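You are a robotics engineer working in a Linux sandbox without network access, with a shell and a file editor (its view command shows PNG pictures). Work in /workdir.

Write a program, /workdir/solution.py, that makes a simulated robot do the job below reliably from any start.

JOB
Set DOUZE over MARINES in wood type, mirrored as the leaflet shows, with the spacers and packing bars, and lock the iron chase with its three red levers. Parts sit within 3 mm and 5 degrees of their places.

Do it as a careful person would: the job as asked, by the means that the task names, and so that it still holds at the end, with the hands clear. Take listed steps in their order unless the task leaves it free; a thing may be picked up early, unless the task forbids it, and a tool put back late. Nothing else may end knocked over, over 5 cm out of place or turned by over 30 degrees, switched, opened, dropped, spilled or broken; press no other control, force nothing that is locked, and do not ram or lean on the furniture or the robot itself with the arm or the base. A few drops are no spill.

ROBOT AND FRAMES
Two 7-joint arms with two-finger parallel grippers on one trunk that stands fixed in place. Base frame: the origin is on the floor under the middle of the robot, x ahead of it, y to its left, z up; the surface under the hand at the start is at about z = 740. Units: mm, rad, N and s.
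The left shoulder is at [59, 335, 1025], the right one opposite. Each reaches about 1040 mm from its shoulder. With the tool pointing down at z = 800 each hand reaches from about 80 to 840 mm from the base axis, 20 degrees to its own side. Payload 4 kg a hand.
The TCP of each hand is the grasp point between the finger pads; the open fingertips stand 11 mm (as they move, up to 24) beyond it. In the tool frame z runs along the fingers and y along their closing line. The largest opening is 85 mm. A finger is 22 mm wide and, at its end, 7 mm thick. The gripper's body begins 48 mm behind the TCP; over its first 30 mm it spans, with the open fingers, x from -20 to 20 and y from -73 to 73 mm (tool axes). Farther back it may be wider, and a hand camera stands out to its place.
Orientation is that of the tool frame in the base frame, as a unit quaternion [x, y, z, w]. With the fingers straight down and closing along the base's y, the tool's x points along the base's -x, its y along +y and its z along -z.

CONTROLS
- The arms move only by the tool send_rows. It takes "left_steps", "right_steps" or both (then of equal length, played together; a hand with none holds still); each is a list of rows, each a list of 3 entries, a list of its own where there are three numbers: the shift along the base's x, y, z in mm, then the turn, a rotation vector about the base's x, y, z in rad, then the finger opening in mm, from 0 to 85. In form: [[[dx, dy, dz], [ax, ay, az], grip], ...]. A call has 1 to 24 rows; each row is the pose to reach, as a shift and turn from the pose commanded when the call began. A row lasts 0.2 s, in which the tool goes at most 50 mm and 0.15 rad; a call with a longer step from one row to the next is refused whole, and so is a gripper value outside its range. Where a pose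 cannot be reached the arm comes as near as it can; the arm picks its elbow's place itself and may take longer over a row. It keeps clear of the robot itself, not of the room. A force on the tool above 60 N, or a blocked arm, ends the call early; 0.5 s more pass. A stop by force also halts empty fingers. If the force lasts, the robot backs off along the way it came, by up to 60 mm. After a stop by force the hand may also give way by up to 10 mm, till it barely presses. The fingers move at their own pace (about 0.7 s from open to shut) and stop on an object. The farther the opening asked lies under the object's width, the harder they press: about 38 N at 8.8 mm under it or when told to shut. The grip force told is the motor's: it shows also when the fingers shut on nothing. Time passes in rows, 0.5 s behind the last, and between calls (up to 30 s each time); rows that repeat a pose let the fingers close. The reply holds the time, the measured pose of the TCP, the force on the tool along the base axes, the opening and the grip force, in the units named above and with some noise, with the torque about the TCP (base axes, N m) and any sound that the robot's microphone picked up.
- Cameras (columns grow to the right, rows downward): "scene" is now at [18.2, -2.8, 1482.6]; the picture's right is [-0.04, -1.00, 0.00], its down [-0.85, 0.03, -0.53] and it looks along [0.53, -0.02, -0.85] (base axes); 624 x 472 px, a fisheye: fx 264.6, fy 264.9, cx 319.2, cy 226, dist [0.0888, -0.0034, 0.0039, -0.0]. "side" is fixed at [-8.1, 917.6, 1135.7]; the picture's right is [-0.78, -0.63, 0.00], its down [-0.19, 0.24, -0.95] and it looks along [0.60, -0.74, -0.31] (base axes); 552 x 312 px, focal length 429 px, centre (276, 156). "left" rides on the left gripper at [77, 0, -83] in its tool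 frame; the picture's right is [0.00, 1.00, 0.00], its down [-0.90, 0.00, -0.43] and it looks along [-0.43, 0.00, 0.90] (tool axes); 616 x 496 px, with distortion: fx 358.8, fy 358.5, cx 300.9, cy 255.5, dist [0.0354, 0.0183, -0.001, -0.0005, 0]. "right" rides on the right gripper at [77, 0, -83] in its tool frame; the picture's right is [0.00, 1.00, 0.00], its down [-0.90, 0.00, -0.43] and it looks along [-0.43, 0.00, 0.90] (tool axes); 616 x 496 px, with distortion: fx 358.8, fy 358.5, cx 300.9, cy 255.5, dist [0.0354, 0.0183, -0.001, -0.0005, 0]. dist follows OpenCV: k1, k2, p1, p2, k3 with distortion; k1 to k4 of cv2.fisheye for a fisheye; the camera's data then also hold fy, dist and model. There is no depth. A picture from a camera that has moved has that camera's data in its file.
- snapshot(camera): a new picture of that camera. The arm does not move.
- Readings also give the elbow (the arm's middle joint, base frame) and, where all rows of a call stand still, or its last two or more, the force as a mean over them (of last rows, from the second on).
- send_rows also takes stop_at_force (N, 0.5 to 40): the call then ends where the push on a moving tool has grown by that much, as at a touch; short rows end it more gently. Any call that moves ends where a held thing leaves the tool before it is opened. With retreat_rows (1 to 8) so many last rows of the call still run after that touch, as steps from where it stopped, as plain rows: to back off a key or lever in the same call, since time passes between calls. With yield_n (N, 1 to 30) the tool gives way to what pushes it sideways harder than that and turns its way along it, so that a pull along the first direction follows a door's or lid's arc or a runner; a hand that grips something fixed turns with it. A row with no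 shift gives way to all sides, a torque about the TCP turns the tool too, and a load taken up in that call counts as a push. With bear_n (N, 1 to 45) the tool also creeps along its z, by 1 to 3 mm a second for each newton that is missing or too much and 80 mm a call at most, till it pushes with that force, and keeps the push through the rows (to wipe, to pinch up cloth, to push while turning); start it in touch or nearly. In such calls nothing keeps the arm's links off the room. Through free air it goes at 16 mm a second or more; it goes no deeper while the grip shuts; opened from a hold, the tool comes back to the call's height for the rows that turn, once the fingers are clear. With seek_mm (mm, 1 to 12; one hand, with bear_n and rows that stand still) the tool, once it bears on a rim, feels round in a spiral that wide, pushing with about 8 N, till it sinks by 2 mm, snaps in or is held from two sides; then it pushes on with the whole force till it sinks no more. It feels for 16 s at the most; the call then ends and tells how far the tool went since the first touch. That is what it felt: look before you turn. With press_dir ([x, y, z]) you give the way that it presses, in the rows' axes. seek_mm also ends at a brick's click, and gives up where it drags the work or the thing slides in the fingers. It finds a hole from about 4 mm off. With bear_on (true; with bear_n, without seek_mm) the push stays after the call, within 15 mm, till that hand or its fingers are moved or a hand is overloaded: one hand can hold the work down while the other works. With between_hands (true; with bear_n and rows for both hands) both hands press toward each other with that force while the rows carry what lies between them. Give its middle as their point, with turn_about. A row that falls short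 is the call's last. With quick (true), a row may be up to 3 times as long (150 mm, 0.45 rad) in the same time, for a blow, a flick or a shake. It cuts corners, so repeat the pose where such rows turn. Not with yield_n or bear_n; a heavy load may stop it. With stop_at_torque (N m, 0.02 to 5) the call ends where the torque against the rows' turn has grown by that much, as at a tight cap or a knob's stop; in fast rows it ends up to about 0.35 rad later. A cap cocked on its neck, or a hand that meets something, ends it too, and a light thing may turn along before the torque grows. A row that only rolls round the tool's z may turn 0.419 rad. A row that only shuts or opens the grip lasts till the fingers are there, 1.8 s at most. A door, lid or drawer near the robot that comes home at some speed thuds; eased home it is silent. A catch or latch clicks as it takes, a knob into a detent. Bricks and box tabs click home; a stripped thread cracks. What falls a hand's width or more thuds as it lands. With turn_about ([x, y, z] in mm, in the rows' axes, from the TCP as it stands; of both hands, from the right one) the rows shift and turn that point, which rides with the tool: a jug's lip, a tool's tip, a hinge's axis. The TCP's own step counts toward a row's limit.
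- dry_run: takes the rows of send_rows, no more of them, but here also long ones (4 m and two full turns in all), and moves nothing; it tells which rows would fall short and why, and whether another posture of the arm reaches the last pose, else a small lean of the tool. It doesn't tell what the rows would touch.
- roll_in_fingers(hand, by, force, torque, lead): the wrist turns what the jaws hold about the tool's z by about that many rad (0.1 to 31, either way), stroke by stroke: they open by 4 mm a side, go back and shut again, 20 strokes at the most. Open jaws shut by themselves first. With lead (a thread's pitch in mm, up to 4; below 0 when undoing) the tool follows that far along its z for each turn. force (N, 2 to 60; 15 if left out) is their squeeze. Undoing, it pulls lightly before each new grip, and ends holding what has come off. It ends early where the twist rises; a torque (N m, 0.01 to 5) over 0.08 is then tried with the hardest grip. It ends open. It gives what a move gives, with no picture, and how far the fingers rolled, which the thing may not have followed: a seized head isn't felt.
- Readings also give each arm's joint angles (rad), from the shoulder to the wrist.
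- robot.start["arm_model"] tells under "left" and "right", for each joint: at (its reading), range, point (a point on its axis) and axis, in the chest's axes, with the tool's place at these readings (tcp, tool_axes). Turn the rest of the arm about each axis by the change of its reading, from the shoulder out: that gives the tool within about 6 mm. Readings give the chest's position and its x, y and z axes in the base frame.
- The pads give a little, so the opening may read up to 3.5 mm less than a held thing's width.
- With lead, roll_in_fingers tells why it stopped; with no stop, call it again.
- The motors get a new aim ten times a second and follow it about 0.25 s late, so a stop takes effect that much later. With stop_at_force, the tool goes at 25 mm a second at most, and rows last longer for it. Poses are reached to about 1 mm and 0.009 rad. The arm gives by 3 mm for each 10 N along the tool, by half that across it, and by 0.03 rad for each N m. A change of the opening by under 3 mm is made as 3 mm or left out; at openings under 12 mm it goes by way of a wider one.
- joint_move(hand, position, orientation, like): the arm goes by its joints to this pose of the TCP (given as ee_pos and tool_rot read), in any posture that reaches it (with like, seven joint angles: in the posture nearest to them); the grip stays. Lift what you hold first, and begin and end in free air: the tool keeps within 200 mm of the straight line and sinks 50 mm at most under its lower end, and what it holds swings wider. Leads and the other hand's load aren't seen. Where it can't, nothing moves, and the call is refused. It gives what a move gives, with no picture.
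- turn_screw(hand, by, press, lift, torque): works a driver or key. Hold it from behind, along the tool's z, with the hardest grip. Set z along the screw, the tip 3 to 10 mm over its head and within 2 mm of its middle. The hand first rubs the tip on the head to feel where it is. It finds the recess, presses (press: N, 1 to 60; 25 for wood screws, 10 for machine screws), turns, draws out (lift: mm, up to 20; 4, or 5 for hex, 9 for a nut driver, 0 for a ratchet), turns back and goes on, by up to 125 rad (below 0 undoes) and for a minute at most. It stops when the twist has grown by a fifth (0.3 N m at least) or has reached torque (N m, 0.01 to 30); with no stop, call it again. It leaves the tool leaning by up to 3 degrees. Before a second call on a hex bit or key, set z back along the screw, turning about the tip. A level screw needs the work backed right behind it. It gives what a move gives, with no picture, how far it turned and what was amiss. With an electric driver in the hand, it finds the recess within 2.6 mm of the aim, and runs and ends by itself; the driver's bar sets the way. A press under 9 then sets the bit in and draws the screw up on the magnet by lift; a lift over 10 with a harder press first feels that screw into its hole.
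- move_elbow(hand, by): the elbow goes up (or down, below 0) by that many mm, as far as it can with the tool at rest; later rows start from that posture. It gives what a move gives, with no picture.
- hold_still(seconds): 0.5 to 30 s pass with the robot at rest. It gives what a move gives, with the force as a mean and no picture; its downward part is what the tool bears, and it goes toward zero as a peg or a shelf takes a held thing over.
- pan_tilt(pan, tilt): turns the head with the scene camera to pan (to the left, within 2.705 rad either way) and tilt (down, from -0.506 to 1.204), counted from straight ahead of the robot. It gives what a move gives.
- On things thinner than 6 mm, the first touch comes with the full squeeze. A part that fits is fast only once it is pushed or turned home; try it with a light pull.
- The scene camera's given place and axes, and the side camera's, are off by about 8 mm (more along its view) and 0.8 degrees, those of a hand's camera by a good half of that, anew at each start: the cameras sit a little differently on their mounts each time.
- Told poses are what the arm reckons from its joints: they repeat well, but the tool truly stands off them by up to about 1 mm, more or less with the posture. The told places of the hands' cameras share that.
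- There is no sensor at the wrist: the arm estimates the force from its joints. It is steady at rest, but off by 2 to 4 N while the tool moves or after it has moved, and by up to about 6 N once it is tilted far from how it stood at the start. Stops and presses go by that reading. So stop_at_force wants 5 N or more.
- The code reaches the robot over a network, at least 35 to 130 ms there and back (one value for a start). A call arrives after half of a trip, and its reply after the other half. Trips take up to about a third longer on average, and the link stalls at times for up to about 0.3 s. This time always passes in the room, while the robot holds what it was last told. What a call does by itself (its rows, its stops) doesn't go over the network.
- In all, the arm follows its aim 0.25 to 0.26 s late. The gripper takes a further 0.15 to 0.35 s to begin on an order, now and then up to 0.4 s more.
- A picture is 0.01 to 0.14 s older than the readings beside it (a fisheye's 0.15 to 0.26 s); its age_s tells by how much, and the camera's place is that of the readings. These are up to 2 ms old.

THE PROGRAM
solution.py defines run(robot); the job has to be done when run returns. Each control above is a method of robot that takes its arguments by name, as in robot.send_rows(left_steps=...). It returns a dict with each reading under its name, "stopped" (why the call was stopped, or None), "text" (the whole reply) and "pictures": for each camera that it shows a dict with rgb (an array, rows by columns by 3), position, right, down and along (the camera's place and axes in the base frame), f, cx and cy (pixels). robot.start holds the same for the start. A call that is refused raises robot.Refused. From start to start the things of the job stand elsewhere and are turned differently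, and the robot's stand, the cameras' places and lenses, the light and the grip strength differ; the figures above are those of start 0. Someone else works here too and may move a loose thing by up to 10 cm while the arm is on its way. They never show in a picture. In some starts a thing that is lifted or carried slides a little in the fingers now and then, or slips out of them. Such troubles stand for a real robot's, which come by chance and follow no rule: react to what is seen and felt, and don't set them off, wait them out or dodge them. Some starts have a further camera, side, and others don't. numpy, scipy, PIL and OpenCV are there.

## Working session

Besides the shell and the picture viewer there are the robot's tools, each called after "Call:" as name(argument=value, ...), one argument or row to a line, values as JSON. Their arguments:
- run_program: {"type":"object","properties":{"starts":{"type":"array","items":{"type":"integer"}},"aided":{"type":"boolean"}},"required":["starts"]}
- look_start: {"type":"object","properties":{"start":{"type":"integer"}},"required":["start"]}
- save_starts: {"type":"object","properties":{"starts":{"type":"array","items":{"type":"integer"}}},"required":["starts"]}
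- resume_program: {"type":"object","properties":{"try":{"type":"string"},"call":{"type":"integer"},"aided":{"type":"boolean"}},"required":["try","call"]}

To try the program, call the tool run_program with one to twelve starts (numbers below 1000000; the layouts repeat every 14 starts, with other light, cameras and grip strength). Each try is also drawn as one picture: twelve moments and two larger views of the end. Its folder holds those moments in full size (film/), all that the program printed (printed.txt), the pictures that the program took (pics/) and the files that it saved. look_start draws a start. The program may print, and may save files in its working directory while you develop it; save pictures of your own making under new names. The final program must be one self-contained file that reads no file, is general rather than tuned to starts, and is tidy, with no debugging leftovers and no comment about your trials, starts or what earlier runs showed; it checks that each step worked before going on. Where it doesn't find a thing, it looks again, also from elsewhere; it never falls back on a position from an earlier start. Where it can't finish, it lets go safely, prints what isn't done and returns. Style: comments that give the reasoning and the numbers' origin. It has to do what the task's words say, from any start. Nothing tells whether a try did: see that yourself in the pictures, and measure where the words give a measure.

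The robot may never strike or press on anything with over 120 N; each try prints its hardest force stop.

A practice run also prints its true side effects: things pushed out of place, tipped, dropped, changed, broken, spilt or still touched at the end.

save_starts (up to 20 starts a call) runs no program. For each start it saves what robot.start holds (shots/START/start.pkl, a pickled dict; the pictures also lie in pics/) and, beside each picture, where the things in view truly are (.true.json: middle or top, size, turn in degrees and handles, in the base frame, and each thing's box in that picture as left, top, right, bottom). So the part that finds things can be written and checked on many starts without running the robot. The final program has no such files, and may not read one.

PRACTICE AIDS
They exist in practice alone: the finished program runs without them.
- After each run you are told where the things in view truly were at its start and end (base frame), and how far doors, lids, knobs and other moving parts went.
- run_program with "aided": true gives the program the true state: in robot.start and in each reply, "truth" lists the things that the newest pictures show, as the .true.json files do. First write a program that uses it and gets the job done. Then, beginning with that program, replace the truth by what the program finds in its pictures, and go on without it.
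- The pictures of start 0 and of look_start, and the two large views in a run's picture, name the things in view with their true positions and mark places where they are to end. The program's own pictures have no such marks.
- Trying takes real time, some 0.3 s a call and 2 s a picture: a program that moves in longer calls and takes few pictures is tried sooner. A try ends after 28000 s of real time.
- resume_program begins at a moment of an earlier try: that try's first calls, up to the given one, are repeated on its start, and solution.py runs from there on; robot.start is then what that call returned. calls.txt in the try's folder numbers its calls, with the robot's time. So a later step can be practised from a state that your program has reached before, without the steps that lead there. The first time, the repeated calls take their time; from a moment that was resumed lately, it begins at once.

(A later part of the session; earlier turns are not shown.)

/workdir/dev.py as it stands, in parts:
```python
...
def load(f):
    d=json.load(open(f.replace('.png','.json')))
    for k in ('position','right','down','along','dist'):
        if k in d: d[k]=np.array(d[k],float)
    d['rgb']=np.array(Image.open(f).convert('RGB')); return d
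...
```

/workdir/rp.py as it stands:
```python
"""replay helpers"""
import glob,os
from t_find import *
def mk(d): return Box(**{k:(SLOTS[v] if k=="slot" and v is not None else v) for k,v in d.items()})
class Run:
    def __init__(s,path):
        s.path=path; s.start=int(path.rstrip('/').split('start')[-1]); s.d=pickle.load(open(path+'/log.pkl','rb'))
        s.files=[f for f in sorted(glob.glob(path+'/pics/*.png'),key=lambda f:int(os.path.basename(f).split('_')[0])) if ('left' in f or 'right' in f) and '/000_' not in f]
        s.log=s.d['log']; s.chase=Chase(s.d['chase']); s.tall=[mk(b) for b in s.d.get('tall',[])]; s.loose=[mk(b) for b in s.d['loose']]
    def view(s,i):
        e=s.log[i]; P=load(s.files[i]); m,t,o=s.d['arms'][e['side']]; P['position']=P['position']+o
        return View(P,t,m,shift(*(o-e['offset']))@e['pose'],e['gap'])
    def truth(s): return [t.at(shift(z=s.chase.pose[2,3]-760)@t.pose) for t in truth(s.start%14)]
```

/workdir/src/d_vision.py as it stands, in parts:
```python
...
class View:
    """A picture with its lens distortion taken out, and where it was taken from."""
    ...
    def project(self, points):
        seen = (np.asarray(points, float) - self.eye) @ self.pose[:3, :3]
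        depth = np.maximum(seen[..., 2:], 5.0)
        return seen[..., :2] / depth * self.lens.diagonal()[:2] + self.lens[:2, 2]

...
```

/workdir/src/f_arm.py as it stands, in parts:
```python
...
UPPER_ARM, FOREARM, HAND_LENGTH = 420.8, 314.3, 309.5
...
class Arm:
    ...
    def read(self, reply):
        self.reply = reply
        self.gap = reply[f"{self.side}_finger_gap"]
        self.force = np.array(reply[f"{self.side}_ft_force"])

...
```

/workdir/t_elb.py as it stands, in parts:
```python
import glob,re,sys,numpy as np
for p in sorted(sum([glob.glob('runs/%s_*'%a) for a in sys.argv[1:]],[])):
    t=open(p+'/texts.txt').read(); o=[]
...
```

View /workdir/v/b.png

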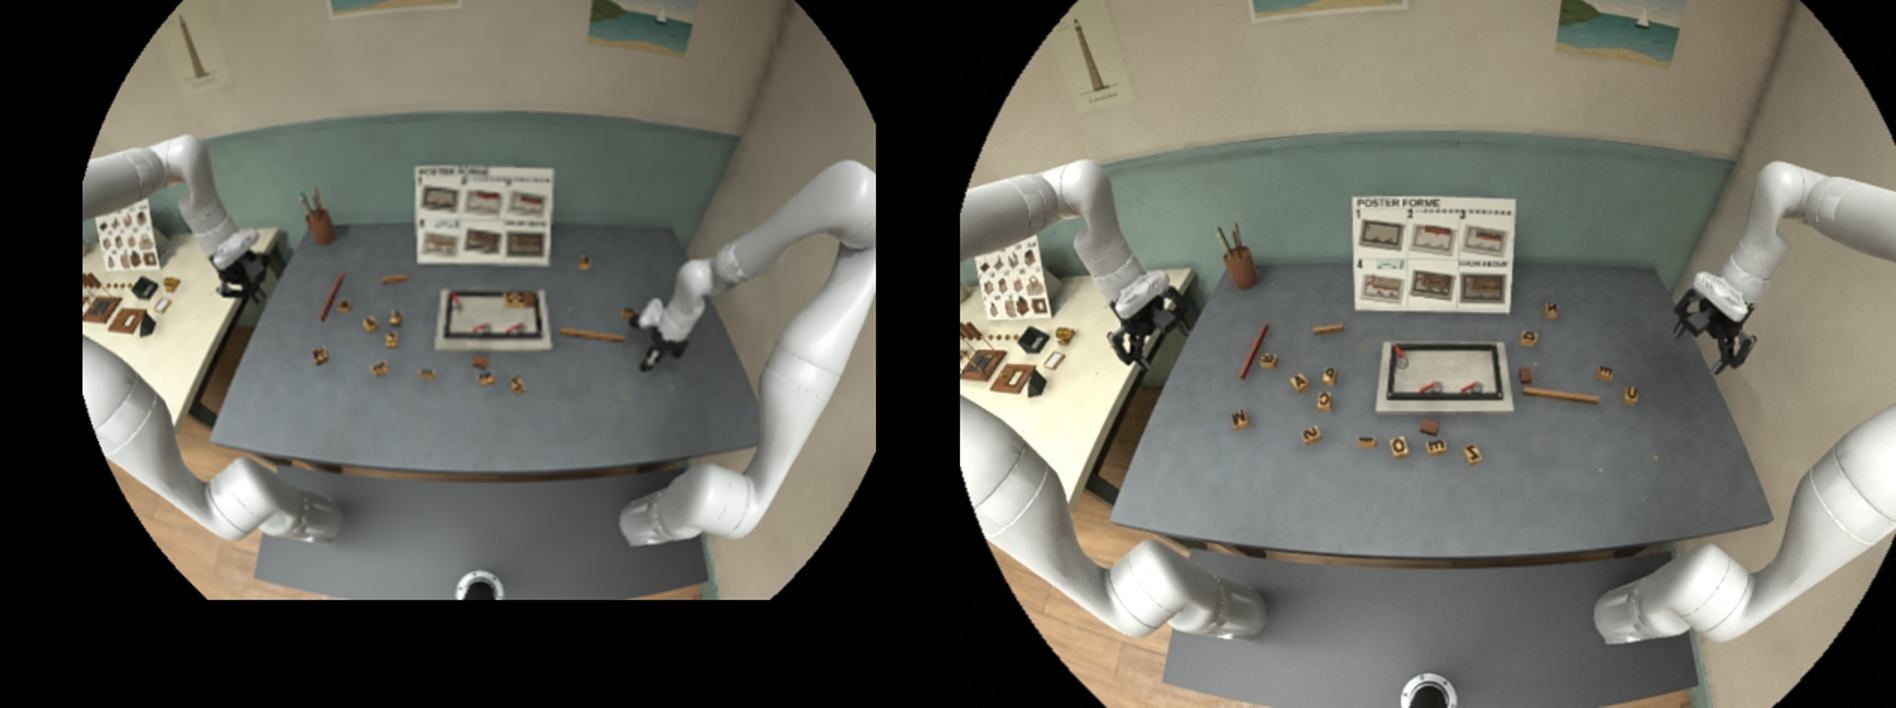

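View /workdir/v/a.png

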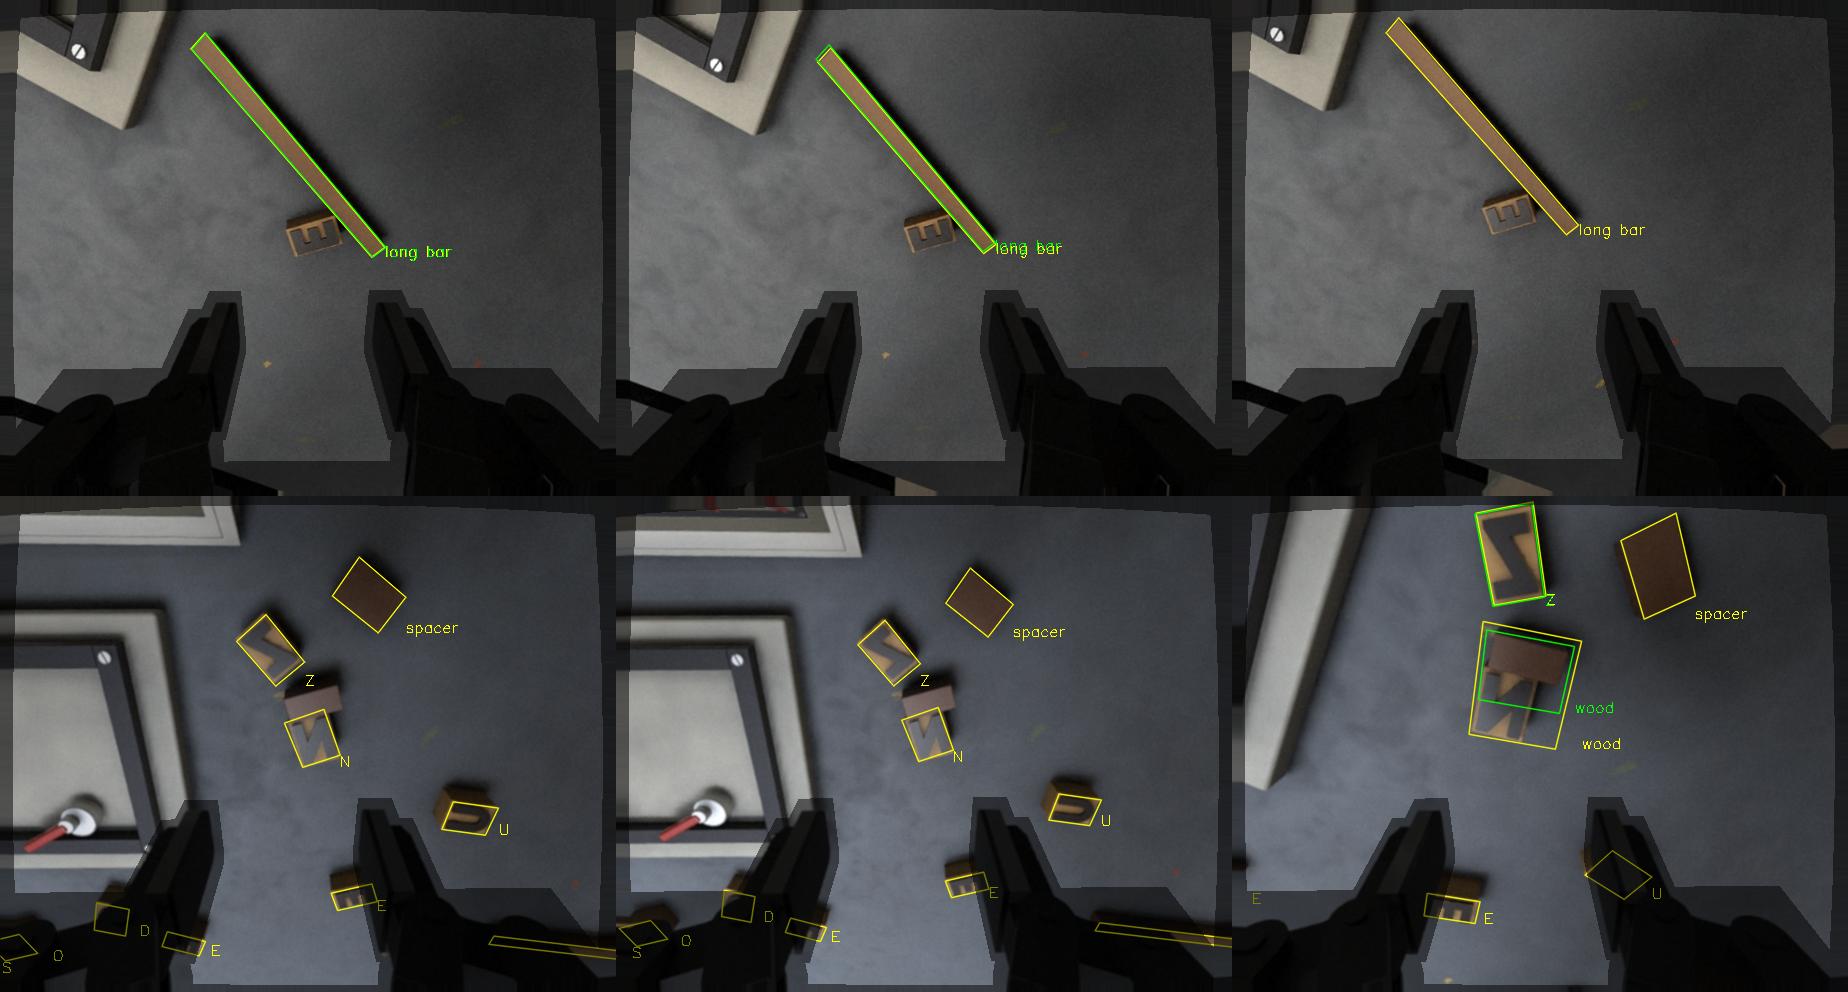

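```bash
cd /workdir && export OMP_NUM_THREADS=1
cat > /tmp/t.py <<'EOF'
import sys; sys.path.insert(0,'/workdir')
from rp import *
import re
ims=[]
for p in ('016_start4','015_start9','015_start8'):
    r=Run('runs/'+p); f=sorted(glob.glob(r.path+'/pics/*scene.png'))[-1]; v=View(load(f)); m=r.chase.middle; print(p,m)
    im=v.rgb.astype('u1').copy()
    def line(a,b,c): 
        P=v.project(np.linspace(a,b,20)); cv2.polylines(im,[np.int32(P)],False,c,1,cv2.LINE_AA)
    for dy,c in((-700,(0,255,0)),(-750,(255,0,0)),(-800,(0,0,255))):
        line([-100,m[1]+dy,0],[500,m[1]+dy,0],c)
        for dx in (480,): line([m[0]+dx,m[1]+dy,700],[m[0]+dx,m[1]+dy,1500],c)
    line([m[0]+480,m[1]-800,740],[m[0]+480,m[1]+800,740],(255,255,0))
    for dy in (-650,650): line([m[0]-385,m[1]+dy,740],[m[0]+400,m[1]+dy,740],(255,255,255))
    for dy in (800,): line([m[0]-385,m[1]+dy,740],[m[0]+400,m[1]+dy,740],(255,0,255))
    ims.append(cv2.resize(im,None,fx=.75,fy=.75,interpolation=cv2.INTER_AREA))
Image.fromarray(np.vstack([np.hstack(ims[:2]),np.hstack([ims[2],ims[2]*0])])).save('v/a.png')
D=[]
for p in glob.glob('runs/01[456]_*'):
    t=open(p+'/texts.txt').read()
    for s,sg in(('right',-1),('left',1)):
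        g=lambda k:np.array([eval(x) for x in re.findall(s+k+r': (\[.*\])',t)])
        E,P,Q=g('_elbow'),g('_ee_pos'),g('_tool_rot'); W=P-HAND_LENGTH*Rotation.from_quat(Q).as_matrix()[:,:,2]
        D.append(np.c_[W*[1,sg,1],E*[1,sg,1]])
D=np.unique(np.vstack(D).round(),axis=0); np.save('v/elb.npy',D)
for lo in range(350,800,50):
    k=(D[:,1]>=lo)&(D[:,1]<lo+50)
    if k.any(): print(lo,k.sum(),'elbow-wrist y pct',np.percentile(D[k,4]-D[k,1],[5,50,95,100]).round(),'worst',D[k][np.argmax(D[k,4]-D[k,1])])
EOF
python3 /tmp/t.py
```

```text
016_start4 [589.8  -29.88 759.7 ]
015_start9 [690.56  70.92 759.74]
015_start8 [689.57 -79.22 758.85]
350 268 elbow-wrist y pct [-85.  -0. 165. 203.] worst [ 357.  380.  942.  357.  583. 1183.]
400 228 elbow-wrist y pct [-105.  -18.   68.  121.] worst [ 486.  408. 1153.  261.  529. 1337.]
450 1308 elbow-wrist y pct [-101.  -44.  107.  186.] worst [ 513.  480.  941.  306.  666. 1088.]
500 81 elbow-wrist y pct [-134.  -79.  -13.  150.] worst [ 567.  521. 1085.  291.  671. 1109.]
550 34 elbow-wrist y pct [-142. -102.  -65.  -61.] worst [ 641.  577. 1076.  375.  516. 1233.]
600 26 elbow-wrist y pct [-161.   84.  109.  110.] worst [ 251.  624.  942.   33.  734. 1140.]
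650 4 elbow-wrist y pct [-223. -197. -155. -149.] worst [ 502.  696. 1210.  252.  547. 1330.]
```

View /workdir/v/a.png

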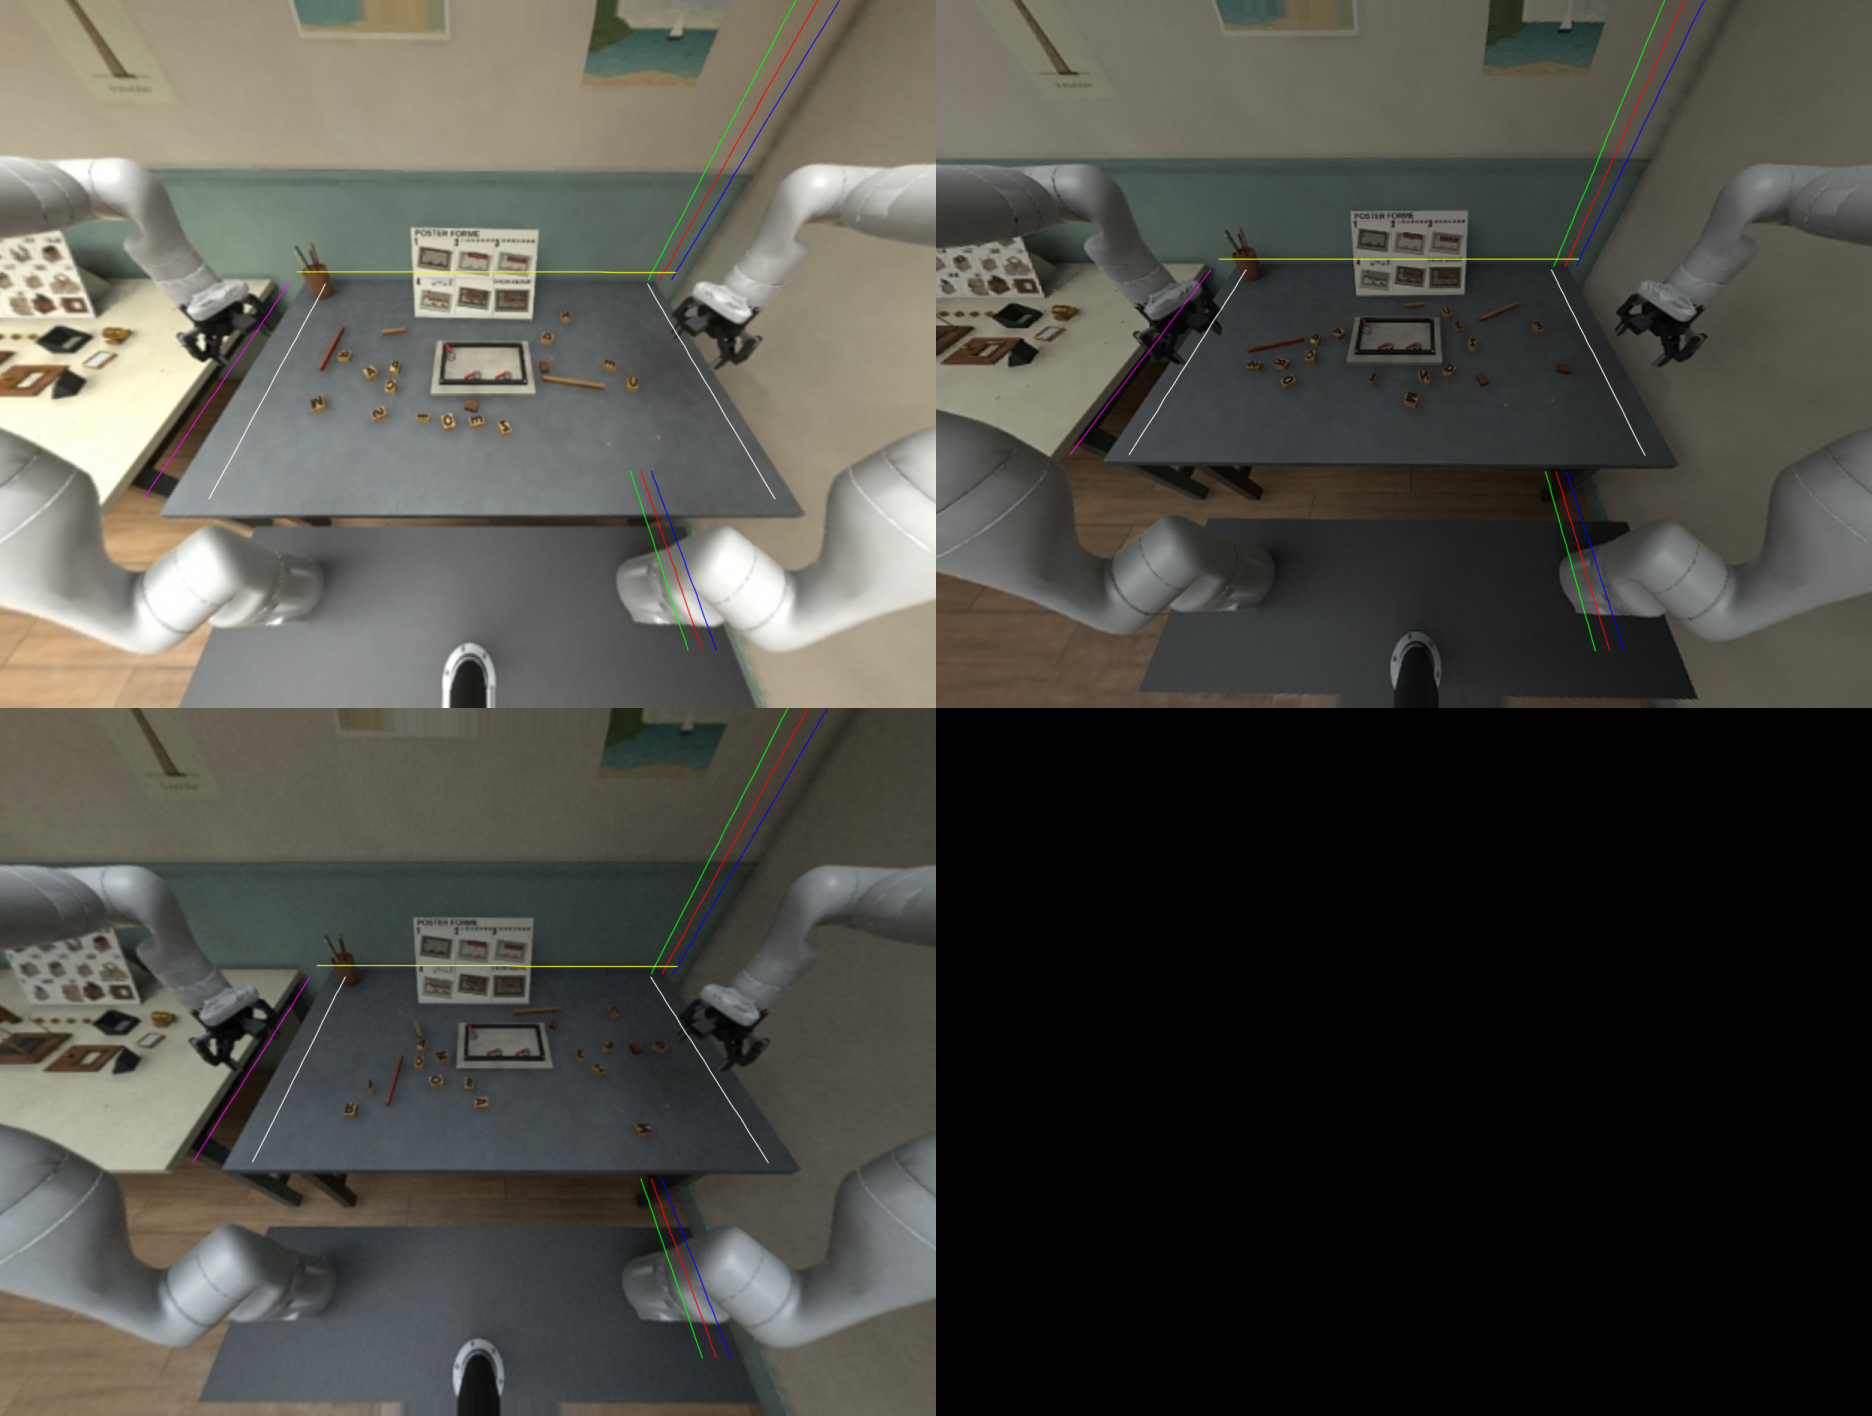

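```bash
cd /workdir && export OMP_NUM_THREADS=1 && cat > t_sw.py <<'EOF'
from rp import *
import re
D=[]
for p in sorted(sum([glob.glob('runs/%s_*'%a) for a in sys.argv[1:]],[])):
    t=open(p+'/texts.txt').read()
    for s,sg in(('right',-1),('left',1)):
        g=lambda k:np.array([eval(x) for x in re.findall(s+k+r': (\[.*\])',t)])
        E,P,Q=g('_elbow'),g('_ee_pos'),g('_tool_rot'); Z=Rotation.from_quat(Q).as_matrix()[:,:,2]; W=P-HAND_LENGTH*Z; m=[1,sg,1]
        D.append(np.c_[W*m,E*m,Z*m*100,np.full(len(W),sg)])
D=np.unique(np.vstack(D).round(),axis=0); S=np.array([59,335,1025.]); w=D[:,:3]-S; e=D[:,3:6]-S; z=D[:,6:9]/100
a=w/np.linalg.norm(w,axis=1)[:,None]; out=np.cross([0,0,1],a); out/=np.linalg.norm(out,axis=1)[:,None]; up=np.cross(a,out)
sw=np.degrees(np.arctan2((e*out).sum(1),(e*up).sum(1))); lat=np.degrees(np.arcsin(-(z*out).sum(1))); bear=np.degrees(np.arctan2(w[:,1],w[:,0]))
im=np.full((900,1500,3),255,'u1')
for k,(x,sc) in enumerate(((lat,5),(bear,4))):
    for g in range(-90,91,15): cv2.line(im,(0,450-g*4),(1500,450-g*4),(220,)*3); cv2.putText(im,str(g),(0,450-g*4),0,.4,0); cv2.line(im,(375+750*k+g*sc,0),(375+750*k+g*sc,900),(220,)*3) if abs(g*sc)<360 else 0; cv2.putText(im,str(g),(375+750*k+g*sc,890),0,.4,0) if abs(g*sc)<360 else 0
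    for xi,yi,sg in zip(x,sw,D[:,9]): cv2.circle(im,(int(375+750*k+xi*sc),int(450-yi*4)),2,(255,0,0) if sg<0 else (0,0,255),-1)
Image.fromarray(im).save('v/a.png')
R=D[:,9]<0
for i in np.argsort(-D[:,4]*R)[:400:12]: print(D[i,:6],sw[i].round(),lat[i].round(),bear[i].round())
EOF
python3 t_sw.py 014 015 016
```

```text
[ 251.  624.  942.   33.  734. 1140.] 53.0 53.0 56.0
[ 583.  644. 1036.  317.  613. 1200.] 33.0 26.0 31.0
[ 681.  596. 1076.  393.  531. 1185.] 22.0 -0.0 23.0
[ 655.  360. 1013.  418.  512. 1151.] 51.0 34.0 2.0
[ 457.  391. 1162.  242.  509. 1360.] 30.0 -0.0 8.0
[ 718.  458. 1050.  423.  499. 1153.] 40.0 18.0 11.0
[ 434.  467. 1330.  132.  493. 1406.] 29.0 -0.0 19.0
[ 587.  483. 1076.  351.  488. 1284.] 17.0 -0.0 16.0
[ 549.  570. 1238.  273.  479. 1356.] 10.0 -0.0 26.0
[ 726.  542. 1037.  439.  471. 1142.] 9.0 10.0 17.0
[ 436.  468. 1331.  133.  466. 1417.] 22.0 -0.0 19.0
[ 595.  400. 1106.  353.  462. 1297.] 22.0 -0.0 7.0
[ 456.  581. 1163.  256.  460. 1374.] 1.0 -0.0 32.0
[ 437.  466. 1330.  135.  457. 1419.] 20.0 -0.0 19.0
[ 437.  466. 1330.  136.  455. 1419.] 20.0 -0.0 19.0
[ 437.  467. 1329.  137.  452. 1420.] 19.0 -0.0 19.0
[ 441.  422. 1154.  233.  451. 1389.] 15.0 1.0 13.0
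[ 590.  379. 1076.  368.  448. 1287.] 21.0 -0.0 5.0
[ 562.  304. 1163.  332.  445. 1325.] 30.0 -1.0 -4.0
[ 436.  467. 1330.  137.  442. 1423.] 17.0 -0.0 19.0
[ 630.  332. 1077.  395.  439. 1255.] 28.0 -0.0 -0.0
[ 633.  331. 1138.  374.  435. 1284.] 28.0 0.0 -0.0
[ 436.  468. 1330.  139.  432. 1425.] 14.0 -0.0 19.0
[ 436.  466. 1330.  139.  431. 1426.] 14.0 -1.0 19.0
[ 436.  466. 1329.  140.  430. 1426.] 14.0 -0.0 19.0
[ 438.  468. 1330.  141.  430. 1426.] 14.0 -0.0 19.0
[ 435.  468. 1330.  139.  429. 1426.] 14.0 -0.0 19.0
[ 484.  202. 1147.  347.  429. 1316.] 39.0 -3.0 -17.0
[ 436.  468. 1329.  140.  428. 1426.] 13.0 -0.0 19.0
[ 437.  467. 1329.  139.  428. 1426.] 14.0 -0.0 19.0
[ 436.  467. 1329.  140.  426. 1426.] 13.0 -0.0 19.0
[ 438.  468. 1329.  142.  426. 1426.] 13.0 -0.0 19.0
[ 437.  464. 1329.  141.  425. 1427.] 13.0 -1.0 19.0
[ 436.  469. 1330.  141.  424. 1427.] 12.0 -0.0 20.0
```

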